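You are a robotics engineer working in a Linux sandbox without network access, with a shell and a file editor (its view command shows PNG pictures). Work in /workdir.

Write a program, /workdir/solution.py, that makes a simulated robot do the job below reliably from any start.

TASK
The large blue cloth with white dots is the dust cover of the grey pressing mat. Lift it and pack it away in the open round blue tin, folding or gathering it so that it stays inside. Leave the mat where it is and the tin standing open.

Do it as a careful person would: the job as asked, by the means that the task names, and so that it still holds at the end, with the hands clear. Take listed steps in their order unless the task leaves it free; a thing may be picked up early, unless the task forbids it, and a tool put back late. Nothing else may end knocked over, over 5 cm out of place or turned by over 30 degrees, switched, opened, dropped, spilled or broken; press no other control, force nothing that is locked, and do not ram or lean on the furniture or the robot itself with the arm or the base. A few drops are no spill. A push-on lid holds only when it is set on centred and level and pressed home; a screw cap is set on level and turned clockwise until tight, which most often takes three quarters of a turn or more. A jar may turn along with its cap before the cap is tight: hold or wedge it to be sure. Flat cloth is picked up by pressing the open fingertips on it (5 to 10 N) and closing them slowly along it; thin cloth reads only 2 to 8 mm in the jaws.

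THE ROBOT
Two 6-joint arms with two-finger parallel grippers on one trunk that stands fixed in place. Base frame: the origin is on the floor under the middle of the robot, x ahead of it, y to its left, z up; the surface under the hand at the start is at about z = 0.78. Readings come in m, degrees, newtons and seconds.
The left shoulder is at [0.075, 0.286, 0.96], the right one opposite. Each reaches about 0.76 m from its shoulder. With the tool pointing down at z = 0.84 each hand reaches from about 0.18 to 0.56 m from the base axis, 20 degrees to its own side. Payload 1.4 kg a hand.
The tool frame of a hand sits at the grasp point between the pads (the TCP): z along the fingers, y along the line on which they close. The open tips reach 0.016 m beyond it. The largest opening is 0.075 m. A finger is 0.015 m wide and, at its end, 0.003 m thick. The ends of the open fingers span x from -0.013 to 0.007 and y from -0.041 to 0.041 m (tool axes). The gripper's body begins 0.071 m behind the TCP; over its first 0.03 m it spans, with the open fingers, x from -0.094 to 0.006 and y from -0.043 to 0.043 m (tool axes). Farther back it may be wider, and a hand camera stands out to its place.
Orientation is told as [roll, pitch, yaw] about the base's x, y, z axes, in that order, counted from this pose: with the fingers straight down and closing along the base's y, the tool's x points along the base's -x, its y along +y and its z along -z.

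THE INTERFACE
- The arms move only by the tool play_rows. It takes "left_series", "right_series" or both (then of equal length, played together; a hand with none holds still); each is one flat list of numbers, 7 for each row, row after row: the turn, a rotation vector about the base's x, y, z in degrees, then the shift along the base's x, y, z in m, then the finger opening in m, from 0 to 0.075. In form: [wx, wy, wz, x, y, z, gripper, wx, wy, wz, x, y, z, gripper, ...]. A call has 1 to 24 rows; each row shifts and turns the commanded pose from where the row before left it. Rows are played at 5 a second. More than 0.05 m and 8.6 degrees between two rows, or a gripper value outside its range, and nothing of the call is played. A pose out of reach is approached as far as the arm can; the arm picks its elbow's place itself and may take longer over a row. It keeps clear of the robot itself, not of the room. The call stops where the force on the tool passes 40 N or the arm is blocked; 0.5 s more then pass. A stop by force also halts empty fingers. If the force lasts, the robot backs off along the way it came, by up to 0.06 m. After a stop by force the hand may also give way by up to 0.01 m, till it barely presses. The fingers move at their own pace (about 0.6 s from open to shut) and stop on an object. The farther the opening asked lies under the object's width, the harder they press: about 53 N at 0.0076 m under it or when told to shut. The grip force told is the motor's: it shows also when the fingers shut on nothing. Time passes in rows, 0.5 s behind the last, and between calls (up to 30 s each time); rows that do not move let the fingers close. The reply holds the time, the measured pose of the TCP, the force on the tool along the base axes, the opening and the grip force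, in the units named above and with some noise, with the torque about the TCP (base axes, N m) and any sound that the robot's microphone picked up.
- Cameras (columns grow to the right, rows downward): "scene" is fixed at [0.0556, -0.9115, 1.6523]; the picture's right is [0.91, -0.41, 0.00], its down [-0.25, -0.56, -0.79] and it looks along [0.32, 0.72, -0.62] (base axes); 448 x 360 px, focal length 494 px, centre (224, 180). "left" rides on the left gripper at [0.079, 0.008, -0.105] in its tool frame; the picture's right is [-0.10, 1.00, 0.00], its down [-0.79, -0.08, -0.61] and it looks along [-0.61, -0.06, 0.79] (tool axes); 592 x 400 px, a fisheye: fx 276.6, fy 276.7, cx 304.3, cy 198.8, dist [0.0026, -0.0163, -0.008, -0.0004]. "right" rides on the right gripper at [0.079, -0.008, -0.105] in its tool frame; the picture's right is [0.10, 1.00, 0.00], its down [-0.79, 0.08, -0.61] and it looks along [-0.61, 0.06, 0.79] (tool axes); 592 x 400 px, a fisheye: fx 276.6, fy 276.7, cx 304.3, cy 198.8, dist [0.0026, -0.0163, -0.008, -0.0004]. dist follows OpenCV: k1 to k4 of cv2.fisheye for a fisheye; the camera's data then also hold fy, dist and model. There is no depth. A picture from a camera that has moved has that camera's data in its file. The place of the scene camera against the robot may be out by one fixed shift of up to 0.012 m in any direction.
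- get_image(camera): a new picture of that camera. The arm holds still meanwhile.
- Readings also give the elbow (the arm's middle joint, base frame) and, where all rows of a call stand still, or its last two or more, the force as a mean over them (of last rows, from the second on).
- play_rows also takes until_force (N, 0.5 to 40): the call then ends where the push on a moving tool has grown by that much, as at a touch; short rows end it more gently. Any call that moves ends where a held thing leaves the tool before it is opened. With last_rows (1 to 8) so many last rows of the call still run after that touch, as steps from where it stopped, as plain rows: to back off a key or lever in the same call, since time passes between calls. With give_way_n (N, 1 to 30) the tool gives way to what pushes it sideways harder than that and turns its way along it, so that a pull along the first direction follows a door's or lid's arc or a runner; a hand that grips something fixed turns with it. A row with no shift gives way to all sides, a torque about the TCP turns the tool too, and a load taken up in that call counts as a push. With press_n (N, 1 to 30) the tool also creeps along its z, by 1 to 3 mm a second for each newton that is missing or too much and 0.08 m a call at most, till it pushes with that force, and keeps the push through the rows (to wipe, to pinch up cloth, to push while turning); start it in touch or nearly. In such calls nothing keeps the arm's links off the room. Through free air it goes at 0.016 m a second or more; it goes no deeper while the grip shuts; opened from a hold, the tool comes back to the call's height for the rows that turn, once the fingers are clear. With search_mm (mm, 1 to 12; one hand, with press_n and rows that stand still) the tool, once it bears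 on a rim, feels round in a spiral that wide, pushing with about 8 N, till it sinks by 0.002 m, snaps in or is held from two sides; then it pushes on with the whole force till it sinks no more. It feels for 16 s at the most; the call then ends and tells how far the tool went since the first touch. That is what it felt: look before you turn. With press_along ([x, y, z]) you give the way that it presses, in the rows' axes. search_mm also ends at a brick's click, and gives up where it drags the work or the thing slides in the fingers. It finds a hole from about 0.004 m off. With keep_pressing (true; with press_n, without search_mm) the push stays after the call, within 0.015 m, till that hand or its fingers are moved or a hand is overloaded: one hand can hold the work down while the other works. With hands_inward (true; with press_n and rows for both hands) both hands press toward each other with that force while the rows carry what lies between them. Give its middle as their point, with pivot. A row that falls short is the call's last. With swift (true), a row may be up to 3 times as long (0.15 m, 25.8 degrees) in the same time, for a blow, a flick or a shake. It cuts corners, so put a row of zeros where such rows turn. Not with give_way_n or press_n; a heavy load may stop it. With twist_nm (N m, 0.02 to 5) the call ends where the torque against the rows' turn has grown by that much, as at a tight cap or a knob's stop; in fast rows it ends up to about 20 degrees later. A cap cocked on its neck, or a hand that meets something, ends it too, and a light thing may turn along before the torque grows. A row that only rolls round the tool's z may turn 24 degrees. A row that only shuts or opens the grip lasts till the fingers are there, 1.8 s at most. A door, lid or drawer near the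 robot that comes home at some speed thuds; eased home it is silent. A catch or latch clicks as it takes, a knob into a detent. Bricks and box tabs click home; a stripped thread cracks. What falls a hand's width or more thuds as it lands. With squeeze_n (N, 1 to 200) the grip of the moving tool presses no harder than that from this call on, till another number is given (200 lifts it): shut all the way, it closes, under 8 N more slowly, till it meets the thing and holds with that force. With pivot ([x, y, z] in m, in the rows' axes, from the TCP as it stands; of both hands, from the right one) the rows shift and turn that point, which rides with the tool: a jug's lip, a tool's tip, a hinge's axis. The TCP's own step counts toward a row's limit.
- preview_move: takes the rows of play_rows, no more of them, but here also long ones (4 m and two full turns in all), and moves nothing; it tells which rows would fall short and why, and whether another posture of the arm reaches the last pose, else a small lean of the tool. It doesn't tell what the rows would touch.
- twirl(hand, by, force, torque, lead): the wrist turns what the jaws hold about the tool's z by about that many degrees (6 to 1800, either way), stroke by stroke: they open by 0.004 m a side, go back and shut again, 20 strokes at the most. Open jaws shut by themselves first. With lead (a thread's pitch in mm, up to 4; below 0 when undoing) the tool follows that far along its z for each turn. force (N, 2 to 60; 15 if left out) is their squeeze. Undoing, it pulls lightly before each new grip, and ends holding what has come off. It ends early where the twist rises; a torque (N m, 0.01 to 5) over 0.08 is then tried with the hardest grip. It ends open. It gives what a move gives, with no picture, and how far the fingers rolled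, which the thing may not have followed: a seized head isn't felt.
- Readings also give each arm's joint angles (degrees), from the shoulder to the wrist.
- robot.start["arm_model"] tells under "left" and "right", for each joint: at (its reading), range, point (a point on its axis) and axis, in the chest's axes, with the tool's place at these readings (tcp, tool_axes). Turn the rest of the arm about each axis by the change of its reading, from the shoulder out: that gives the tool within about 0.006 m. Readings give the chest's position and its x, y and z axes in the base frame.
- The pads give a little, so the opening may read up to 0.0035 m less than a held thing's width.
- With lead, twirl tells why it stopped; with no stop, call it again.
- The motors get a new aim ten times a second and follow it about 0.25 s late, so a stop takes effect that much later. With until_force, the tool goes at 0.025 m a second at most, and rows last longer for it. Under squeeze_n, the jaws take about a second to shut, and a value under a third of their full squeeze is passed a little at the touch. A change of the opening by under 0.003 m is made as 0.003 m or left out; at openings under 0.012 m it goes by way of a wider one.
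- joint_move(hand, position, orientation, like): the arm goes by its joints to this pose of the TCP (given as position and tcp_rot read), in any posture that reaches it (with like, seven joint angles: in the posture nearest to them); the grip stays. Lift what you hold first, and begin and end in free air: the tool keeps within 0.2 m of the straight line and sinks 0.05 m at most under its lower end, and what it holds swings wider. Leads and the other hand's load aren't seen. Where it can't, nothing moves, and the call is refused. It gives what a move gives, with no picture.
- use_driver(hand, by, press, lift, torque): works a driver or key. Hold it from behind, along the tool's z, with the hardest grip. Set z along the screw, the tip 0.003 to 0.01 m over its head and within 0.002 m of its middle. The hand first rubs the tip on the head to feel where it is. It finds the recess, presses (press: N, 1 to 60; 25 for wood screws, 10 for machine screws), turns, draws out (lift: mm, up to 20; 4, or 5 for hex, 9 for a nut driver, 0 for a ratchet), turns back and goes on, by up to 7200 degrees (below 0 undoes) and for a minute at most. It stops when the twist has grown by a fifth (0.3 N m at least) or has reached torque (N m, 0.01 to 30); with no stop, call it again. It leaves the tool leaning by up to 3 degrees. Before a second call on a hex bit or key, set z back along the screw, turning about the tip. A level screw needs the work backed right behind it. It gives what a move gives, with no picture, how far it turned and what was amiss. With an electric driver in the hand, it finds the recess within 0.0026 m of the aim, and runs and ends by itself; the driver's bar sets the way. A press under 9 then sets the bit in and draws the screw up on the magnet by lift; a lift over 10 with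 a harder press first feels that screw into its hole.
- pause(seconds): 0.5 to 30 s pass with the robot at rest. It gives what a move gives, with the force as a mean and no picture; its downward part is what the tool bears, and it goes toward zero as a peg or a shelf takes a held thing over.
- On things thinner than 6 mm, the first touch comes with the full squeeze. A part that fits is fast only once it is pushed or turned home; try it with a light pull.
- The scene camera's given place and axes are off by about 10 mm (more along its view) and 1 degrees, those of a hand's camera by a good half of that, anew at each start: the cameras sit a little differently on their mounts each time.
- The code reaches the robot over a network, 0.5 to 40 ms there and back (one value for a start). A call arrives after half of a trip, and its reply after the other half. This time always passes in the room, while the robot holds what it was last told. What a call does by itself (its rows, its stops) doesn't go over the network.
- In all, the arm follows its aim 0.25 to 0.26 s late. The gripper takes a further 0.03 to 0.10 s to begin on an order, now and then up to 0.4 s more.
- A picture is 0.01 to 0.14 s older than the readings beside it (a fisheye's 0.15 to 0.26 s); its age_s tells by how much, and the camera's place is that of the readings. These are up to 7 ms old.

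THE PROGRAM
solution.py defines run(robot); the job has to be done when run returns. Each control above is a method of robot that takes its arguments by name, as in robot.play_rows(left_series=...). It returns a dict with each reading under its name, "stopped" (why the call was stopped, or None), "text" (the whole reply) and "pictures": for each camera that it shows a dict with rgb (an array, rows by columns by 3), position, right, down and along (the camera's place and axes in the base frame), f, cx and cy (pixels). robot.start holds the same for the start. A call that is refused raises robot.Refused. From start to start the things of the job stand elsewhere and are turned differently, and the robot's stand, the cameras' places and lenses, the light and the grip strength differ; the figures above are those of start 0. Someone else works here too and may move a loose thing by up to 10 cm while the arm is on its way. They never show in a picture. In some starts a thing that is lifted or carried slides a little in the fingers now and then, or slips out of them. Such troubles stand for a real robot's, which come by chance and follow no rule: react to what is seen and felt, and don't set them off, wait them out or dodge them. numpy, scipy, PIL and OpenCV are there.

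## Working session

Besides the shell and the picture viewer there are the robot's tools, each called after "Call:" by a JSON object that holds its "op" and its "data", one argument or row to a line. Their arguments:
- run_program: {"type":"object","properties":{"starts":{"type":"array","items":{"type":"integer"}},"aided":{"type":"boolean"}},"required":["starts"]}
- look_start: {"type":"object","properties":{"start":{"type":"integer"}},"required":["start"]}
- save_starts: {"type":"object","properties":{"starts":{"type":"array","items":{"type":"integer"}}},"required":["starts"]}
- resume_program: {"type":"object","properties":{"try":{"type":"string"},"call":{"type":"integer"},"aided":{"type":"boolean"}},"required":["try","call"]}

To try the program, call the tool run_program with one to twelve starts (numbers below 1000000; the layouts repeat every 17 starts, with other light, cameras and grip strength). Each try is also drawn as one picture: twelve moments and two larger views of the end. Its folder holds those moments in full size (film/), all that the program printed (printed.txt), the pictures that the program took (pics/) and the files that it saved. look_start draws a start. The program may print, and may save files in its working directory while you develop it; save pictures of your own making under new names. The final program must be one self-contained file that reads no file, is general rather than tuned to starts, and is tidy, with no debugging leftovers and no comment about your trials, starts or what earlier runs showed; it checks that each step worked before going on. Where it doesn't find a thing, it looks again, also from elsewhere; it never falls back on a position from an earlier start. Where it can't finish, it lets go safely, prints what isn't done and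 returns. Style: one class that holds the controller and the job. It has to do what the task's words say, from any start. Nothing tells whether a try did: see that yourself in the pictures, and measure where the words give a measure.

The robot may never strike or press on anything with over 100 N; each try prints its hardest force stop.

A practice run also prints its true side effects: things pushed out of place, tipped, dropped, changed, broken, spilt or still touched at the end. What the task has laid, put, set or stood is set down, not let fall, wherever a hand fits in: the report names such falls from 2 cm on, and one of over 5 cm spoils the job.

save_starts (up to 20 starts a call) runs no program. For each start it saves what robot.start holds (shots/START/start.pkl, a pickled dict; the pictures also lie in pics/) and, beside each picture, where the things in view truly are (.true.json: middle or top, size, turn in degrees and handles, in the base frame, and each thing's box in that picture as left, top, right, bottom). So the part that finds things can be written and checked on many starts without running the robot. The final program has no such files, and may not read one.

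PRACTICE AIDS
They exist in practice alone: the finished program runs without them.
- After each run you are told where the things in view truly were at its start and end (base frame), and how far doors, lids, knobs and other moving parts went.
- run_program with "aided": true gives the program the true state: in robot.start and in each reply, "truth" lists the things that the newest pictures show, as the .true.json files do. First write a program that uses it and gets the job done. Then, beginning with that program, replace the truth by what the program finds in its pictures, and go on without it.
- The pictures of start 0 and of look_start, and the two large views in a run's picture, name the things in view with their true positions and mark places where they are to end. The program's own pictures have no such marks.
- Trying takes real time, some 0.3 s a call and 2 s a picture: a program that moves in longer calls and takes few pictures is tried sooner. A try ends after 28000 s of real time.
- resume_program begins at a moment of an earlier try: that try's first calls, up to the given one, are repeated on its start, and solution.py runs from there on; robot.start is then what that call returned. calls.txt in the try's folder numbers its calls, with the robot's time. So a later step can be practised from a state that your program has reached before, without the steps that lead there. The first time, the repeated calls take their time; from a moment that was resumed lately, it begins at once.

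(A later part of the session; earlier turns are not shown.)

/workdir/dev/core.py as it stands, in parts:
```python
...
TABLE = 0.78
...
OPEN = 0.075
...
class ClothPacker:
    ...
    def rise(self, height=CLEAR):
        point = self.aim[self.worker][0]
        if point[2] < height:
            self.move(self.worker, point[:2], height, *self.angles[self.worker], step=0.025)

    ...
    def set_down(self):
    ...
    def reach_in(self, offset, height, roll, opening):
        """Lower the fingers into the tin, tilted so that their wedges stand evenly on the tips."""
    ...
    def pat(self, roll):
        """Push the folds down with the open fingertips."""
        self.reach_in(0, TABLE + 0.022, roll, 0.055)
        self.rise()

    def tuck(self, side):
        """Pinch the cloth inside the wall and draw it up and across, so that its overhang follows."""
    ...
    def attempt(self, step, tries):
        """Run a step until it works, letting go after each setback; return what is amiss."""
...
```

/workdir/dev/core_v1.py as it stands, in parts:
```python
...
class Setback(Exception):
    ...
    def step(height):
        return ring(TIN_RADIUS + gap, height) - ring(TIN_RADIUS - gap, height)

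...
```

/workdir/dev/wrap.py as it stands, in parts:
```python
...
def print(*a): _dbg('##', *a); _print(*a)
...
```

View /workdir/dev/o.png

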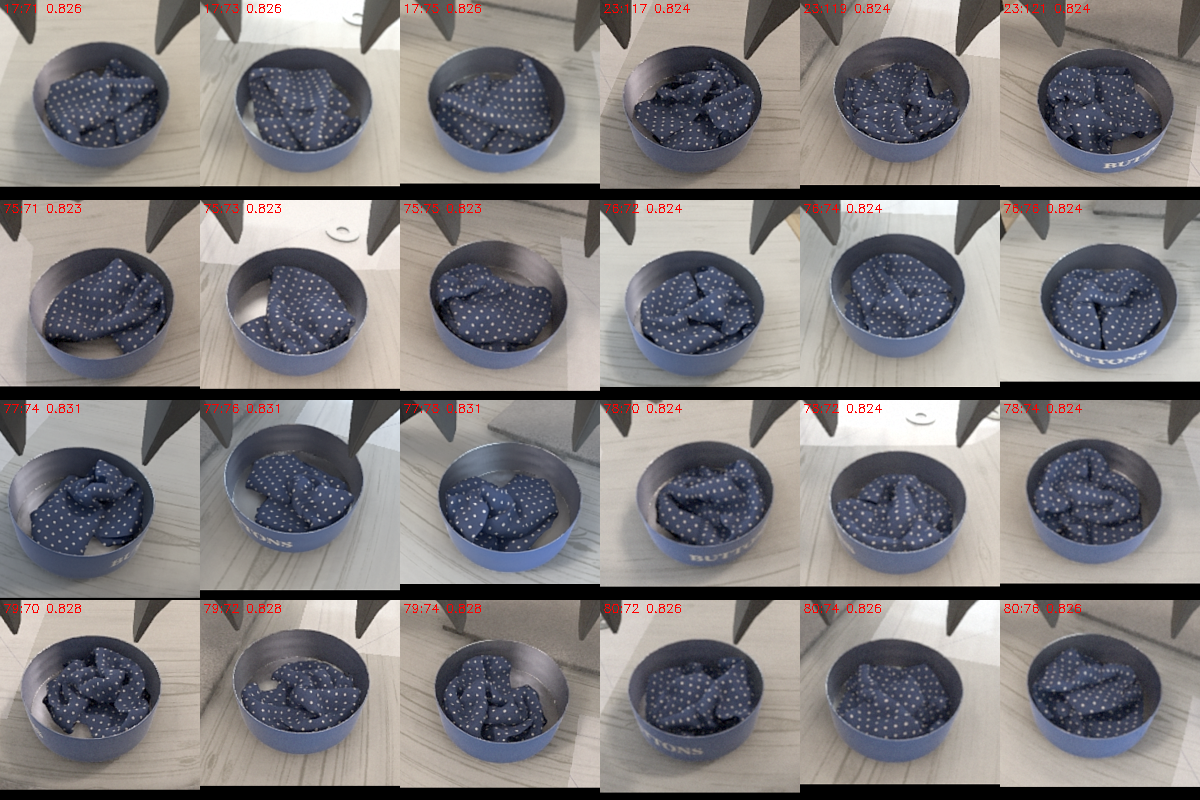

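```bash
cd /workdir; wc -l dev/core.py; cat dev/core.py | sed -n 1,420p
```

```text
667 dev/core.py
"""Pack the dotted cloth away in the open round tin.

One hand pinches the cloth in its middle, lifts it and lowers it into the tin on a
spiral, so that the rim sweeps the corners inward. The other hand's camera watches the
tin and the hanging cloth from the side. The rim is then inspected from three sides,
and whatever cloth still lies on it is drawn in.
"""
from itertools import cycle
from types import SimpleNamespace

import cv2
import numpy as np
from scipy.ndimage import uniform_filter1d
from scipy.spatial.transform import Rotation

# Sizes and heights, in m.
TABLE = 0.78
CLOTH_LEVEL = TABLE + 0.014
TIN_RADIUS = 0.068
TIN_HEIGHT = 0.05
RIM = TABLE + TIN_HEIGHT
CLEAR = RIM + 0.07              # TCP height at which the fingers pass over the tin
HIGHEST = 1.17
FARTHEST = 0.615                # farthest pinch, from the arm's own base axis
SPIRAL = 0.03                   # radius on which the cloth is lowered
OPEN = 0.075
WORK_AREA = (0.16, 0.86, -0.72, 0.72)
CELL = 0.004

# The arm in its own vertical plane.
SHOULDER = (0.02, 0.96)
UPPER_ARM, FOREARM = 0.264, 0.252
WRIST_TO_TCP, TCP_OFFSET = 0.24, 0.044
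FINGERS_DOWN = np.diag([-1.0, 1.0, -1.0])

BLUE = 0.28                     # least blueness of cloth and tin
GOOD_FIT = 0.48                 # least score of a tin that counts as seen
FAIR_FIT = 0.38                 # the same, where the tin is expected
HIDDEN = 0.45                   # score of a part of the tin that the cloth hides
FILLED = 0.3                    # least share of the tin's inside that packed cloth covers
RIM_POINTS = 72

# How far a camera's height (m), its lean (rad) and a place that it shows (m) may be out.
UNCALIBRATED = SimpleNamespace(height=0.01, lean=0.06, place=0.1)
CALIBRATED = SimpleNamespace(height=0.003, lean=0.015, place=0.025)
STANDING = SimpleNamespace(height=1e-4, lean=1e-4, place=0.012)


class Setback(Exception):
    """A step did not work out."""


def unit(vector):
    return vector / max(np.linalg.norm(vector), 1e-9)


def circle(count):
    angle = np.linspace(0, 2 * np.pi, count, endpoint=False)
    return np.c_[np.cos(angle), np.sin(angle), np.zeros(count)]


def least_tilt(radius, height, roll=0.0):
    """Least outward tilt of the tool (degrees) that leaves elbow and wrist some room."""
    tilt = np.radians(np.arange(0, 75, 0.25))
    offset = TCP_OFFSET * np.cos(np.radians(roll))
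    out = radius - SHOULDER[0] - WRIST_TO_TCP * np.sin(tilt) + offset * np.cos(tilt)
    up = height - SHOULDER[1] + WRIST_TO_TCP * np.cos(tilt) + offset * np.sin(tilt)
    span = np.hypot(out, up)
    bend = (span ** 2 + FOREARM ** 2 - UPPER_ARM ** 2) / (2 * span * FOREARM)
    forearm_slope = np.arctan2(up, out) - np.arccos(np.clip(bend, -1, 1))
    possible = (span < 0.503) & (forearm_slope < tilt)
    return np.degrees(tilt[np.argmax(possible)] if possible.any() else tilt[-1])


# ---- Pictures

def dot_distance(light, blue):
    """For each pixel, how many pixels away the nearest white dot on blue is."""
    smooth = cv2.GaussianBlur(light, (0, 0), 1.0)
    xx, yy, xy = (cv2.Sobel(smooth, -1, *order) / 4 for order in ((2, 0), (0, 2), (1, 1)))
    least_curvature = -(xx + yy) / 2 - np.hypot((xx - yy) / 2, xy)
    dots = (least_curvature > 0.04) & (cv2.blur(blue, (7, 7)) > 0.25)
    return cv2.distanceTransform((~dots).astype(np.uint8), cv2.DIST_L2, 5)


def make_view(picture, pivot, heading, error):
    """A picture with its colour maps.

    The true camera differs from the told one by `error`: a shift of the scene (x, y, z)
    and a lean about `pivot`, round the level direction `heading` and across it.
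    """
    rgb = cv2.GaussianBlur(picture["rgb"].astype(np.float32), (0, 0), 0.8)
    rows, columns = np.indices(rgb.shape[:2])
    valid = np.ones(rgb.shape[:2], bool)
    if picture.get("model") == "fisheye":
        valid = np.hypot(columns - picture["cx"], rows - picture["cy"]) < 1.04 * picture["f"]
    log = np.log(rgb + 8)
    light = log.mean(axis=2)
    tint = log - light[..., None]
    tint -= np.median(tint[valid & (light >= np.median(light[valid]))], axis=0)
    blue = np.minimum(tint[..., 2] - tint[..., 0], 1.4 * (tint[..., 2] - tint[..., 1]))
    blue[(rgb.min(axis=2) > 180) | ~valid] = 0
    return SimpleNamespace(
        picture=picture, light=light, blue=blue, to_dot=dot_distance(light, blue), valid=valid,
        pivot=pivot, error=error.copy(), position=np.array(picture["position"], float),
        axes=np.array([picture[key] for key in ("right", "down", "along")], float),
        lean_axes=np.array([[heading[0], heading[1], 0], [-heading[1], heading[0], 0]]))


def lean_matrix(view, error):
    return Rotation.from_rotvec(error[..., 3:] @ view.lean_axes).as_matrix()


def project(view, points, error=None):
    """Pixels of base-frame points; with rows of `error`, one row of points for each."""
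    error = view.error if error is None else error
    told = (points + error[..., None, :3] - view.pivot) @ lean_matrix(view, error) + view.pivot
    x, y, z = np.moveaxis((told - view.position) @ view.axes.T, -1, 0)
    lens = view.picture
    if lens.get("model") == "fisheye":
        off_axis = np.hypot(x, y) + 1e-9
        angle = np.minimum(np.arctan2(off_axis, z), 1.5)
        scale = angle * np.polyval([*lens["dist"][::-1], 1], angle ** 2) / off_axis
    else:
        scale = 1 / np.maximum(z, 1e-3)
    return np.stack([lens["cx"] + lens["f"] * scale * x,
                     lens["cy"] + lens.get("fy", lens["f"]) * scale * y], axis=-1).astype(np.float32)


def sample(view, image, points, error=None):
    """Values of `image` at a 2-D array of points; NaN outside the picture."""
    return cv2.remap(image, project(view, points, error), None, cv2.INTER_LINEAR,
                     borderMode=cv2.BORDER_CONSTANT, borderValue=(np.nan,) * 4)


def pixels_per_metre(view, place):
    return view.picture["f"] / np.linalg.norm(view.position - [*place, RIM])


def table_grid(cell, height):
    x, y = np.meshgrid(np.arange(*WORK_AREA[:2], cell), np.arange(*WORK_AREA[2:], cell), indexing="ij")
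    return np.dstack([x, y, np.full(x.shape, height)])


# ---- Finding the tin

def feature_maps(view, scale, gap):
    """Lightness, blueness and dottedness, blurred for edges sampled `gap` m to each side."""
    dotted = (view.to_dot < 0.006 * scale).astype(np.float32)
    maps = cv2.GaussianBlur(np.dstack([0.7 * view.light, view.blue, dotted]), (0, 0), 0.5 * gap * scale)
    maps[~view.valid] = np.nan
    return maps


def tin_scores(view, maps, places, errors, gap, hidden=HIDDEN):
    """How well tins at `places` explain the outline, near rim and blue wall (up to 1)."""
    outward = circle(48)
    feet = np.c_[places, np.full(len(places), TABLE)]

    def ring(radius, height):
        return sample(view, maps, feet[:, None] + outward * radius + [0, 0, height], errors)

    def blueness(values):
        return np.clip(values[..., 1] / 0.4, 0, 1)

    def unless_hidden(score, values):
        return np.nan_to_num(score + (hidden - score) * values[..., 2], nan=0.1)

    facing = (view.position - feet) @ outward.T - TIN_RADIUS
    near, wall_shows = facing > 0.012, facing > 0.04
    past_rim, within_rim = ring(TIN_RADIUS + gap, TIN_HEIGHT), ring(TIN_RADIUS - gap, TIN_HEIGHT)
    outside = np.where(near[..., None], ring(TIN_RADIUS + gap, 0), past_rim)
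    inside = np.where(near[..., None], ring(TIN_RADIUS - gap, 0), within_rim)
    wall = ring(TIN_RADIUS, TIN_HEIGHT / 2)
    step = outside - inside
    outline = np.tanh(np.maximum(step[..., 0] - step[..., 1], 0) / 0.3) - 0.5 * blueness(outside) ** 2
    rim = np.tanh(np.linalg.norm((past_rim - within_rim)[..., :2], axis=-1) / 0.3) * blueness(past_rim)
    total = (unless_hidden(outline, inside) + unless_hidden(rim, past_rim) * near
             + unless_hidden(blueness(wall), wall) * wall_shows)
    return total.sum(axis=1) / (len(outward) + near.sum(axis=1) + wall_shows.sum(axis=1))


def fit_tin(view, guess, doubt):
    """Fit the tin near `guess`, with the camera's height and lean free by `doubt`."""
    random = np.random.default_rng(0)
    spread = np.array([0.015, 0.015, doubt.height, doubt.lean, doubt.lean])
    arm = view.position - view.pivot
    turn = lean_matrix(view, view.error)

    def decode(trials):
        # A trial's first two numbers fix a line of sight; a lean slides the tin along it.
        errors = view.error + np.c_[np.zeros((len(trials), 2)), trials[:, 2:]]
        rims = np.c_[trials[:, :2], np.full(len(trials), RIM)]
        sight = (rims + view.error[:3] - view.pivot) @ turn - arm
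        turns = lean_matrix(view, errors)
        eyes, sight = turns @ arm + view.pivot - errors[:, :3], np.einsum("nij,nj->ni", turns, sight)
        return (eyes + sight * ((RIM - eyes[:, 2]) / np.minimum(sight[:, 2], -0.01))[:, None])[:, :2], errors

    mean, covariance = np.array([*guess, 0, 0, 0]), np.diag(spread ** 2)
    scale = pixels_per_metre(view, guess)
    for gap in np.maximum([0.01, 0.006, 0.003, 0.0015], 1.2 / scale):
        maps = feature_maps(view, scale, gap)
        for _ in range(5):
            trials = random.multivariate_normal(mean, covariance, 300)
            scores = tin_scores(view, maps, *decode(trials), gap)
            scores -= 0.004 * ((trials / spread)[:, 2:] ** 2).sum(axis=1)
            best = trials[np.argsort(-scores)[:40]]
            covariance = 0.3 * covariance + 0.7 * (best - mean).T @ (best - mean) / len(best)
            mean = best.mean(axis=0)
        covariance *= 1.5
    places, errors = decode(mean[None])
    return SimpleNamespace(place=places[0], error=errors[0],
                           score=tin_scores(view, maps, places, errors, gap, HIDDEN / 2)[0])


def locate_tin(view, doubt, guess=None):
    """A good fit of the tin anywhere on the work area, else a fair one near `guess`, or None."""
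    fits = [] if guess is None else [fit_tin(view, guess, doubt)]
    if not fits or fits[0].score < GOOD_FIT:
        places = table_grid(0.01, TABLE)[..., :2].reshape(-1, 2)
        scores = tin_scores(view, feature_maps(view, 500, 0.01), places, view.error, 0.01)
        for _ in range(3):
            peak = places[np.argmax(scores)]
            scores[np.linalg.norm(places - peak, axis=1) < TIN_RADIUS] = 0
            fits.append(fit_tin(view, peak, doubt))
    good = [fit for fit in fits if fit.score >= GOOD_FIT]
    fair = [fit for fit in fits if fit.score >= FAIR_FIT
            and guess is not None and np.linalg.norm(fit.place - guess) < doubt.place]
    return max(good or fair, key=lambda fit: fit.score, default=None)


# ---- Finding the cloth

def blue_mask(view, tin=None, margin=0.0):
    """1 on blue things with their dots, other than the tin; NaN outside the lens."""
    mask = cv2.morphologyEx((view.blue > BLUE).astype(np.uint8), cv2.MORPH_CLOSE, np.ones((5, 5)))
    if tin is not None:
        foot = circle(60) * (TIN_RADIUS + margin) + [*tin, TABLE]
        pixels = project(view, np.r_[foot, foot + [0, 0, TIN_HEIGHT]])
        cv2.fillConvexPoly(mask, cv2.convexHull(np.rint(pixels).astype(np.int32)), 0)
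    return np.where(view.valid, mask, np.nan).astype(np.float32)


def blue_share(view, centre, radius):
    """Share of the visible part of a level disc that is blue."""
    radii = radius * np.sqrt(np.linspace(0.02, 1, 12))
    values = sample(view, blue_mask(view), np.asarray(centre) + radii[:, None, None] * circle(24))
    seen = np.isfinite(values)
    return values[seen].mean() if seen.any() else 0.0


def cloth_on_table(view, tin):
    """The largest blue patch beside the tin: its cells and their depth within it, or None."""
    grid = table_grid(CELL, CLOTH_LEVEL)
    blue = sample(view, blue_mask(view, tin, 0.008), grid) > 0.5
    count, labels, stats, _ = cv2.connectedComponentsWithStats(blue.astype(np.uint8))
    if count < 2:
        return None
    patch = labels == 1 + np.argmax(stats[1:, cv2.CC_STAT_AREA])
    depth = cv2.distanceTransform(patch.astype(np.uint8), cv2.DIST_L2, 3) * CELL
    return SimpleNamespace(cells=grid[patch][:, :2], depth=depth[patch]) if depth.max() > 0.02 else None


def hanging_length(view, grasp, tin):
    """How far the cloth hangs below the point `grasp` in a side view; 0 if none does."""
    across = np.cross(unit((grasp - view.position) * [1, 1, 0]), [0, 0, 1])
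    drops, sideways = np.arange(0, 0.42, CELL), np.arange(-0.14, 0.14, CELL)
    sheet = grasp + drops[:, None, None] * [0, 0, -1] + sideways[:, None] * across
    blue = sample(view, blue_mask(view, tin, 0.004), sheet) > 0.5
    _, labels = cv2.connectedComponents(blue.astype(np.uint8))
    at_hand = np.unique(labels[drops < 0.09][:, np.abs(sideways) < 0.07])
    rows = np.isin(labels, at_hand[at_hand > 0]).any(axis=1)
    return drops[rows].max() if rows.any() else 0.0


def round_the_rim(view, tin):
    """All round the rim: the distance (m) to the nearest dot, and whether cloth juts beyond it."""
    ring = circle(RIM_POINTS)[None]
    to_dot = sample(view, view.to_dot, ring * (TIN_RADIUS - 0.001) + [*tin, RIM - 0.002])[0]
    to_dot = np.nan_to_num(to_dot) / pixels_per_metre(view, tin)
    beyond = sample(view, blue_mask(view, tin, 0.003), ring * (TIN_RADIUS + 0.006) + [*tin, RIM])[0]
    return to_dot, (beyond > 0.5) & (to_dot < 0.012)


def overhanging_side(sightings):
    """Direction of the middle of the longest stretch of rim that has cloth on it, or None.

    Cloth on the rim hides it in every view; cloth within leaves it bare in at least one.
    """
    to_dot, juts = np.max([round_the_rim(*sighting) for sighting in sightings], axis=0)
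    covered = (uniform_filter1d(np.minimum(to_dot, 0.01), 3, mode="wrap") < 0.0045) | (juts > 0)
    if not covered.any():
        return None
    sides = circle(RIM_POINTS)[:, :2]
    return sides[np.argmax(np.exp(8 * sides @ sides.T) @ covered)]


class ClothPacker:
    """Controller of both arms, and the job."""

    def __init__(self, robot):
        self.robot = robot
        self.readings = dict(robot.start)
        hands = ("left", "right")
        self.base = {hand: np.array(robot.start["arm_model"][hand]["point"][0][:2]) for hand in hands}
        self.aim = {hand: self.pose(hand) for hand in hands}
        self.angles = {hand: (0.0, 0.0) for hand in hands}
        self.grip = {hand: OPEN for hand in hands}
        self.error = {camera: np.zeros(5) for camera in (*hands, "scene")}
        self.watcher, self.worker = hands
        self.watch_heights = cycle((1.05, 1.08, 1.02))
        self.tin = None
        self.picked_at = None

    # ---- Moving

    def pose(self, hand):
        turn = Rotation.from_euler("xyz", self.readings[hand + "_tcp_rot"], degrees=True)
        return np.array(self.readings[hand + "_position"]), turn.as_matrix() @ FINGERS_DOWN

    def outward(self, hand, place):
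        return unit(place[:2] - self.base[hand])

    def ahead(self, roll):
        """The level direction in which the working hand faces at the tin, at this roll."""
        outward = self.outward(self.worker, self.tin)
        return Rotation.from_euler("z", roll, degrees=True).apply([*outward, 0])[:2]

    def radius(self, hand, place):
        return np.linalg.norm(place[..., :2] - self.base[hand], axis=-1)

    def attitude(self, hand, point, tilt, roll):
        """Tool axes: facing outward, rolled, tilted ahead, and tilted outward as reach needs."""
        x, y = self.outward(hand, point)
        needed = least_tilt(self.radius(hand, point), point[2], roll) - tilt * np.cos(np.radians(roll))
        arm = Rotation.from_euler("ZY", [np.degrees(np.arctan2(y, x)), -max(needed, 0)], degrees=True)
        return (arm * Rotation.from_euler("ZY", [roll, -tilt], degrees=True)).as_matrix() @ FINGERS_DOWN

    def play(self, hand, rows):
        for first in range(0, len(rows), 24):
            series = [float(value) for row in rows[first:first + 24] for value in row]
            try:
                reply = self.robot.play_rows(**{hand + "_series": series})
                self.readings.update(reply)
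                trouble = reply["stopped"] or ("out of reach" in reply["text"] and "out of reach")
            except self.robot.Refused as refusal:
                trouble = str(refusal)
            if trouble:
                self.aim[hand] = self.pose(hand)
                raise Setback(f"the {hand} hand's move ended early: {trouble}")

    def follow(self, hand, waypoints, rest=0):
        """Pass through (point, tilt, roll) waypoints, then stand for `rest` rows."""
        point, axes = self.aim[hand]
        rows = []
        for next_point, tilt, roll in waypoints:
            next_axes = self.attitude(hand, next_point, tilt, roll)
            turn = Rotation.from_matrix(next_axes @ axes.T).as_rotvec(degrees=True)
            shift = next_point - point
            count = int(max(np.linalg.norm(shift) / 0.049, np.linalg.norm(turn) / 8.4)) + 1
            rows += [[*(turn / count), *(shift / count), self.grip[hand]]] * count
            point, axes = next_point, next_axes
        self.aim[hand], self.angles[hand] = (point, axes), waypoints[-1][1:]
        self.play(hand, rows + [[0] * 6 + [self.grip[hand]]] * rest)

    def move(self, hand, place, height, tilt=0.0, roll=0.0, step=0.04, rest=0):
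        """Go in a straight line, by `step` a row."""
        start = np.array([*self.aim[hand][0], *self.angles[hand]])
        change = np.array([*place, height, tilt, roll]) - start
        count = int(max(np.linalg.norm(change[:3]) / step, abs(change[3]) / 6, abs(change[4]) / 7)) + 1
        stages = [start + change * index / count for index in range(1, count + 1)]
        self.follow(hand, [(stage[:3], stage[3], stage[4]) for stage in stages], rest)

    def rise(self, height=CLEAR):
        point = self.aim[self.worker][0]
        if point[2] < height:
            self.move(self.worker, point[:2], height, *self.angles[self.worker], step=0.025)

    def set_grip(self, *openings):
        self.grip[self.worker] = openings[-1]
        self.play(self.worker, [[0] * 6 + [opening] for opening in openings])

    # ---- Looking

    def look(self, camera):
        reply = self.robot.get_image(camera=camera)
        self.readings.update(reply)
        picture = reply["pictures"][camera]
        if camera == "scene":
            return make_view(picture, np.array(picture["position"]), (1, 0), self.error[camera])
        tcp = self.pose(camera)[0]
        return make_view(picture, tcp, self.outward(camera, tcp), self.error[camera])

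    def sweep(self):
        """Views of the work area from ever other places."""
        yield self.look("scene")
        hand = self.worker
        for inward in (20, -20, 50):
            azimuth = np.radians(inward) * -np.sign(self.base[hand][1])
            self.rise()
            place = self.base[hand] + 0.24 * np.array([np.cos(azimuth), np.sin(azimuth)])
            self.move(hand, place, 1.03, tilt=15, rest=2)
            yield self.look(hand)
        yield self.look(self.watcher)
        yield self.look("scene")

    def find_tin(self):
        for view in self.sweep():
            fit = locate_tin(view, UNCALIBRATED if view.picture.get("model") == "fisheye" else CALIBRATED)
            if fit:
                self.tin = fit.place
                return
        raise Setback("the tin is nowhere to be seen")

    def view_tin(self, roll):
        """A view of the tin from close above, and the tin's place as that view shows it."""
        hand = self.worker
        self.grip[hand] = OPEN
        for height in RIM + np.array([0.1, 0.1, 0.12, 0.14]):
            self.rise()
```

```bash
cd /workdir; sed -n 421,900p dev/core.py; echo ------; cat dev/h_pats.py; echo -----; cat dev/build.sh; echo ----; cat dev/h_bad.py
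```

```text
            self.move(hand, self.tin - 0.04 * self.ahead(roll), height, tilt=20, roll=roll, rest=2)
            view = self.look(hand)
            calibrated = self.error[hand].any()
            fit = locate_tin(view, CALIBRATED if calibrated else UNCALIBRATED, self.tin)
            if fit and np.linalg.norm(fit.place - self.tin) < CALIBRATED.place:
                view.error = self.error[hand] = fit.error
                return view, fit.place
            if fit:
                self.tin = fit.place
            elif calibrated and blue_share(view, [*self.tin, RIM], TIN_RADIUS) > 0.5:
                return view, self.tin
            else:
                self.find_tin()
        raise Setback("the tin can't be measured from above")

    def survey(self):
        """View the tin from three sides; the mean place is free of the camera's own offset."""
        for _ in range(3):
            first = 100 if self.angles[self.worker][1] > 0 else -100
            sightings = [self.view_tin(roll) for roll in (first, 0, -first)]
            places = np.array([place for _, place in sightings])
            if np.linalg.norm(places - places.mean(axis=0), axis=1).max() < 0.022:
                self.tin = places.mean(axis=0)
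                return sightings
        raise Setback("the tin does not stay in its place")

    def post_watcher(self):
        """Aim the other hand's camera at the tin, each time from another height."""
        hand = self.watcher
        place = self.base[hand] + 0.28 * self.outward(hand, self.tin)
        self.move(hand, place, next(self.watch_heights), tilt=50, rest=2)
        self.error[hand] = np.zeros(5)

    def match_watcher(self):
        """Match the watching camera to the place of the tin as it has just been surveyed."""
        hand = self.watcher
        matched = self.error[hand].any()
        fit = locate_tin(self.look(hand), STANDING if matched else UNCALIBRATED, self.tin)
        if fit and np.linalg.norm(fit.place - self.tin) < UNCALIBRATED.place:
            self.error[hand] = fit.error + [*(fit.place - self.tin), 0, 0, 0]
        elif not matched:
            self.post_watcher()
            raise Setback("the tin can't be seen from the side")

    def tin_has_moved(self):
        """Check the tin's place from the side, and take over a new one."""
        fit = locate_tin(self.look(self.watcher), STANDING, self.tin)
        moved = fit is not None and np.linalg.norm(fit.place - self.tin) > STANDING.place
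        if moved:
            self.tin = fit.place
        return moved

    def find_cloth(self):
        """Map the cloth that lies outside the tin, from a place that shows all of it."""
        hand = self.worker
        for view in self.sweep():
            patch = cloth_on_table(view, self.tin)
            for _ in range(3):
                if patch is None:
                    break
                expected = patch.cells.mean(axis=0)
                radius = np.clip(self.radius(hand, expected) - 0.2, 0.2, 0.5)
                self.move(hand, self.base[hand] + radius * self.outward(hand, expected), 1.01, tilt=24, rest=2)
                patch = cloth_on_table(self.look(hand), self.tin)
                if patch is not None and np.linalg.norm(patch.cells.mean(axis=0) - expected) < 0.06:
                    return patch
        raise Setback("the cloth is nowhere to be seen")

    def holds_cloth(self):
        if self.readings[self.worker + "_opening"] > 0.001:
            return True
        under_tips = self.pose(self.worker)[0] - [0, 0, 0.03]
        return blue_share(self.look(self.worker), under_tips, 0.012) > 0.4

    # ---- The job

    def pinch(self, place):
        """Press the open fingertips on the cloth and close them slowly."""
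        hand = self.worker
        tilt = max(10, least_tilt(self.radius(hand, place), RIM))
        self.grip[hand] = OPEN
        self.move(hand, place, CLEAR - 0.02, tilt, rest=1)
        if blue_share(self.look(hand), [*place, CLOTH_LEVEL], 0.025) < 0.4:
            raise Setback("the cloth is not under the fingers")
        # The joints are soft: an aim some way under the surface makes the push.
        self.move(hand, place, TABLE + 0.005, tilt, step=0.015, rest=1)
        self.move(hand, place, np.clip(self.pose(hand)[0][2] - 0.035, TABLE - 0.02, TABLE), tilt, rest=1)
        self.picked_at = place
        self.set_grip(0.06, 0.045, 0.03, 0.015, 0.0)

    def pick(self):
        """Take the cloth from the table, near its middle."""
        hand = self.worker
        patch = self.find_cloth()
        middle = patch.cells.mean(axis=0)
        cost = (np.linalg.norm(patch.cells - middle, axis=1)
                + 5 * np.maximum(0.02 - patch.depth, 0)
                + 5 * np.maximum(0.135 - np.linalg.norm(patch.cells - self.tin, axis=1), 0)
                + 20 * np.maximum(self.radius(hand, patch.cells) - FARTHEST - 0.012, 0))
        spot = patch.cells[np.argmin(cost)]
        if self.radius(hand, spot) > FARTHEST + 0.03:
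            raise Setback("the cloth is out of reach")
        radius = min(self.radius(hand, spot) - 0.012, FARTHEST)
        self.pinch(self.base[hand] + radius * self.outward(hand, spot))

    def lift(self):
        """Raise the cloth until it hangs clear of the rim's level; return the hand's height."""
        hand = self.worker
        outward = self.outward(hand, self.picked_at)
        place = self.base[hand] + min(self.radius(hand, self.picked_at), 0.56) * outward
        self.move(hand, (place + self.picked_at) / 2, CLEAR, *self.angles[hand], step=0.02)
        height = RIM + 0.21
        while True:
            self.move(hand, place, height, tilt=20, step=0.03, rest=2)
            if not self.holds_cloth():
                raise Setback("the cloth is not in the fingers")
            grasp = self.pose(hand)[0]
            short = RIM + 0.01 - (grasp[2] - hanging_length(self.look(self.watcher), grasp, self.tin))
            if short <= 0 or height >= HIGHEST:
                return height
            height = min(height + short + 0.01, HIGHEST)

    def circle_down(self, top, bottom):
        """One turn round the tin's axis."""
        points = [np.array([*(self.tin - SPIRAL * self.ahead(360 * part)), top + (bottom - top) * part])
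                  for part in np.arange(1, 13) / 12]
        self.follow(self.worker, [(point, 8.0, 0.0) for point in points])

    def wind_in(self, top):
        """Lower the cloth on a spiral; begin it anew if the tin has been moved."""
        levels = np.linspace(top, RIM + 0.02, int((top - RIM) / 0.03) + 1)
        self.tin_has_moved()
        for _ in range(4):
            self.rise(top)
            self.move(self.worker, self.tin - SPIRAL * self.ahead(0), top, tilt=8, step=0.025)
            for upper, lower in zip(levels, levels[1:]):
                self.circle_down(upper, lower)
                if not self.holds_cloth():
                    raise Setback("the cloth has slipped out of the fingers")
                if self.tin_has_moved():
                    break
            else:
                return
        raise Setback("the tin does not stay in its place")

    def set_down(self):
        hand = self.worker
        middle = self.tin - 0.008 * self.ahead(0)
        self.move(hand, middle, RIM + 0.015, tilt=8, step=0.02)
        self.move(hand, middle, TABLE + 0.025, tilt=8, step=0.012)
        self.set_grip(0.03)
        self.picked_at = None
        self.rise()

    def reach_in(self, offset, height, roll, opening):
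        """Lower the fingers into the tin, tilted so that their wedges stand evenly on the tips."""
        hand = self.worker
        self.grip[hand] = opening
        self.move(hand, self.tin - 0.008 * self.ahead(roll) + offset, CLEAR, 17, roll)
        if self.tin_has_moved():
            raise Setback("the tin has been moved")
        self.move(hand, self.aim[hand][0][:2], height, 17, roll, step=0.018, rest=1)

    def pat(self, roll):
        """Push the folds down with the open fingertips."""
        self.reach_in(0, TABLE + 0.022, roll, 0.055)
        self.rise()

    def tuck(self, side):
        """Pinch the cloth inside the wall and draw it up and across, so that its overhang follows."""
        hand = self.worker
        roll = (np.degrees(np.arctan2(side @ self.ahead(90), side @ self.ahead(0))) + 90) % 180 - 90
        self.reach_in(0.03 * side, TABLE + 0.012, roll, 0.04)
        self.set_grip(0.0)
        start = self.aim[hand][0][:2]
        for across, height in ((0, RIM + 0.01), (0.025, RIM + 0.05), (0.035, RIM), (0.052, TABLE + 0.025)):
            self.move(hand, start - across * side, height, *self.angles[hand], step=0.012)
        self.set_grip(0.03)
        self.rise()
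        self.pat(roll - 80 if roll > 0 else roll + 80)

    def let_go(self):
        """Lay down what the hand still holds where it was taken, open the hand and raise it."""
        hand = self.worker
        if self.picked_at is not None and self.holds_cloth():
            self.rise(RIM + 0.21)
            self.move(hand, self.picked_at, self.aim[hand][0][2], tilt=10, step=0.025)
            self.move(hand, self.picked_at, TABLE + 0.045, tilt=10, step=0.015)
        self.picked_at = None
        self.set_grip(0.04)
        self.rise()

    def prepare(self):
        self.find_tin()
        if self.radius(self.watcher, self.tin) < self.radius(self.worker, self.tin):
            self.watcher, self.worker = self.worker, self.watcher
        self.post_watcher()

    def carry_in(self):
        self.pick()
        self.wind_in(self.lift())
        self.set_down()
        self.pat(80)

    def pack(self):
        """Look at the tin and do what is still missing, until nothing is."""
        for _ in range(12):
            sightings = self.survey()
            self.match_watcher()
            filled = np.mean([blue_share(view, [*place, TABLE + 0.025], 0.05) for view, place in sightings])
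            side = overhanging_side(sightings)
            if filled < FILLED:
                self.carry_in()
            elif side is not None:
                self.tuck(side)
            else:
                return
        raise Setback("some of the cloth stays on the rim")

    def withdraw(self):
        hand = self.worker
        self.let_go()
        self.move(hand, self.base[hand] + [0.24, 0], 1.02, tilt=10)

    def attempt(self, step, tries):
        """Run a step until it works, letting go after each setback; return what is amiss."""
        problem = None
        for _ in range(tries):
            try:
                if problem is not None:
                    self.let_go()
                step()
                return None
            except Setback as setback:
                print(f"{step.__name__}: {setback}")
                problem = setback
        return problem

    def run(self):
        problem = self.attempt(self.prepare, 3) or self.attempt(self.pack, 8)
        self.attempt(self.withdraw, 3)
        print(f"Not done: the cloth is not packed in the tin ({problem})." if problem
              else "The cloth is packed in the tin.")


def run(robot):
    ClothPacker(robot).run()
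------
class Job(ClothPacker):
    def top(self):
        self.look(self.watcher); return _T['dotted tie cloth']['top_z']
    def pat(self, roll):
        tops=[]
        for r,o in ((80,0.055),(20,0.075),(-40,0.075),(-100,0.075),(-50,0.0)):
            self.reach_in(0, TABLE + 0.018, r, o); 
            self.rise(); self.move(self.worker,self.aim[self.worker][0][:2],CLEAR,*self.angles[self.worker],rest=4)
            tops.append(self.top())
        _dbg('## tops',tops)
-----
#!/bin/bash
cd /workdir
python3 - "$1" <<'P'
import sys
w=open('dev/wrap.py').read()
if sys.argv[1]: w=w.replace('#HOOK',open(sys.argv[1]).read())
open('solution.py','w').write(open('dev/core.py').read()+w)
P
python3 -c "import solution"
----
class Job(ClothPacker):
    first = True
    def wind_in(self, top):
        if not self.first: return super().wind_in(top)
        self.first = False; h = self.worker
        a=np.random.default_rng(int(self.tin[0]*1e6)).uniform(0,6.28)
        off=0.035*np.array([np.cos(a),np.sin(a)]); _dbg('off',off)
        self.move(h, self.tin+off, top, tilt=8, step=0.025, rest=3)
        self.move(h, self.tin+off, RIM+0.04, tilt=8, step=0.012)
```

```bash
cd /workdir; cp dev/core.py dev/core_before_pats.py; python3 - <<'P'
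s=open('dev/core.py').read()
old=s[s.index('    def pat(self, roll):'):s.index('    def tuck(self, side):')]
new='''    def pat_down(self):
        """Push the folds under the rim with the fingertips: all round, then in the middle."""
        for roll, opening in ((80, 0.055), (20, OPEN), (-40, OPEN), (-100, OPEN), (-50, 0.0)):
            self.reach_in(0, TABLE + 0.018, roll, opening)
            self.rise()

'''
s=s.replace(old,new)
s=s.replace('''        self.rise()
        self.pat(roll - 80 if roll > 0 else roll + 80)
''','''        self.rise()
''')
s=s.replace('''        self.set_down()
        self.pat(80)
''','''        self.set_down()
''')
s=s.replace('''                self.tuck(side)
            else:
                return
''','''                self.tuck(side)
            else:
                return
            self.pat_down()
''')
s=s.replace('for _ in range(12):\n            sightings','for _ in range(16):\n            sightings')
s=s.replace('self.attempt(self.pack, 8)','self.attempt(self.pack, 6)')
s=s.replace('print(f"{step.__name__}: {setback}")','print(f"Setback: {setback}.")')
s=s.replace('''tin and the hanging cloth from the side. The rim is then inspected from three sides,
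and whatever cloth still lies on it is drawn in.''','''tin and the hanging cloth from the side. The folds are patted down, the rim is inspected
from three sides, and whatever cloth still lies on it is drawn in.''')
open('dev/core.py','w').write(s)
P
diff dev/core_before_pats.py dev/core.py; cat dev/wrap.py; cat dev/summ.py; bash dev/build.sh dev/h_bad.py
```

```text
5,6c5,6
< tin and the hanging cloth from the side. The rim is then inspected from three sides,
< and whatever cloth still lies on it is drawn in.
---
> tin and the hanging cloth from the side. The folds are patted down, the rim is inspected
> from three sides, and whatever cloth still lies on it is drawn in.
584,587c584,588
<     def pat(self, roll):
<         """Push the folds down with the open fingertips."""
<         self.reach_in(0, TABLE + 0.022, roll, 0.055)
<         self.rise()
---
>     def pat_down(self):
>         """Push the folds under the rim with the fingertips: all round, then in the middle."""
>         for roll, opening in ((80, 0.055), (20, OPEN), (-40, OPEN), (-100, OPEN), (-50, 0.0)):
>             self.reach_in(0, TABLE + 0.018, roll, opening)
>             self.rise()
600d600
<         self.pat(roll - 80 if roll > 0 else roll + 80)
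623d622
<         self.pat(80)
627c626
<         for _ in range(12):
---
>         for _ in range(16):
637a637
>             self.pat_down()
655c655
<                 print(f"{step.__name__}: {setback}")
---
>                 print(f"Setback: {setback}.")
660c660
<         problem = self.attempt(self.prepare, 3) or self.attempt(self.pack, 8)
---
>         problem = self.attempt(self.prepare, 3) or self.attempt(self.pack, 6)


# ================= development wrapper =================
import pickle as _pk, sys as _sys, traceback as _tb
np.set_printoptions(precision=4, suppress=True, linewidth=200)
_LOG, _DBG, _T = [], [], {}
def _dbg(*a): _DBG.append(' '.join(str(x) for x in a))
def _caller():
    f = _sys._getframe(2); names = []
    while f:
        if isinstance(f.f_locals.get('self'), ClothPacker) and f.f_code.co_name not in ('play','follow','move','look','attempt','run','pack'): names.append(f.f_code.co_name)
        f = f.f_back
    return '<'.join(names[:2])
class _Proxy:
    def __init__(s, r): s.r = r; s.start = dict(r.start); s.start.setdefault('arm_model', {h: {'point': [[0.06, y]]} for h, y in (('left', 0.3), ('right', -0.3))}); s.Refused = r.Refused; s.st = {}; s.keep(r.start, 'start')
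    def keep(s, rep, tag):
        s.st.update(rep)
        for t in rep.get('truth', []): _T[t['name']] = t
        _LOG.append((tag, dict(s.st, pictures=rep['pictures'], truth=dict(_T))))
    def get_image(s, **k):
        rep = s.r.get_image(**k); s.keep(rep, 'pic:' + _caller())
        if 'dotted tie cloth' in _T and 'biscuit tin' in _T:
            t = _T['dotted tie cloth']; c = np.array(t['own_corners']); tin = _T['biscuit tin']['centre'][:2]
            _dbg(len(_LOG)-1, '  pic', k['camera'], 'cloth', t['centre'], 'top', t['top_z'], *[f"({np.hypot(*(p[:2]-tin)):.3f} {p[2]:.3f})" for p in c], 'tin', tin, _T['biscuit tin']['yaw'])
        else: _dbg(len(_LOG)-1, '  pic', k['camera'])
        return rep
    def play_rows(s, **k):
        rep = s.r.play_rows(**k); tag = _caller(); s.keep(rep, tag); h = 'left' if 'left_series' in k else 'right'
        _dbg(len(_LOG)-1, f"{tag:22s} {h[0]} t={rep['t']:.1f} p={np.array(rep[h+'_position'])} e={np.round((np.array(rep[h+'_position'])-s.job.aim[h][0])*1000)} rot={rep[h+'_tcp_rot']} F={rep[h+'_contact_force']} op={rep[h+'_opening']} ff={rep[h+'_finger_force']}", rep['stopped'] or '')
        return rep
def _trace(name, show):
    f = globals()[name]
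    def g(*a, **k):
        r = f(*a, **k); _dbg('     ', name, show(r)); return r
    globals()[name] = g
def _showfit(r):
    e = f" err={np.round((r.place-_T['biscuit tin']['centre'][:2])*1000)}" if 'biscuit tin' in _T else ''
    return f"{r.place}{e} dz={r.error[2]*1000:.0f} lean={np.degrees(r.error[3:]).round(1)} score={r.score:.2f}"
_trace('fit_tin', _showfit)
_trace('cloth_on_table', lambda r: r and f"{r.cells.mean(0)} area={len(r.cells)*CELL**2:.4f}")
for _n in ('blue_share', 'hanging_length'): _trace(_n, lambda r: f'{r:.3f}')
_trace('round_the_rim', lambda r: ''.join('#' if j else str(min(int(x*1000),9)) for x,j in zip(*r)))
_trace('overhanging_side', lambda r: r is not None and round(np.degrees(np.arctan2(r[1],r[0]))))
_print = print
def print(*a): _dbg('##', *a); _print(*a)
Job = ClothPacker
#HOOK
def run(robot):
    p = _Proxy(robot); p.job = Job(p)
    try: p.job.run()
    except Exception: _dbg(_tb.format_exc()); raise
    finally:
        _pk.dump(_LOG, open('log.pkl', 'wb')); open('dbg.txt', 'w').write('\n'.join(_DBG) + '\n')
import sys,glob,pickle,numpy as np,re
for d in sorted(sum((glob.glob('/workdir/runs/'+p) for p in sys.argv[1].split(',')),[])):
    L=pickle.load(open(d+'/log.pkl','rb'));t=open(d+'/dbg.txt').read()
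    tr=[r['truth'] for _,r in L if 'biscuit tin' in r['truth'] and 'dotted tie cloth' in r['truth']]
    s=''
    if tr:
        a,b=tr[0],tr[-1];tin=np.array(b['biscuit tin']['centre'][:2]);c=b['dotted tie cloth']
        s=f"tin moved {np.linalg.norm(tin-a['biscuit tin']['centre'][:2]):.3f} top {c['top_z']} size {c.get('size')} corners "+' '.join(f"{np.hypot(*(np.array(p[:2])-tin)):.3f}/{p[2]:.3f}" for p in c['own_corners'])
    print(d.split('/')[-1],f"t={L[-1][1]['t']:.0f}",'sides',re.findall(r'overhanging_side (\S+)',t),s,re.findall(r'## (.*)',t)[:-1])
```

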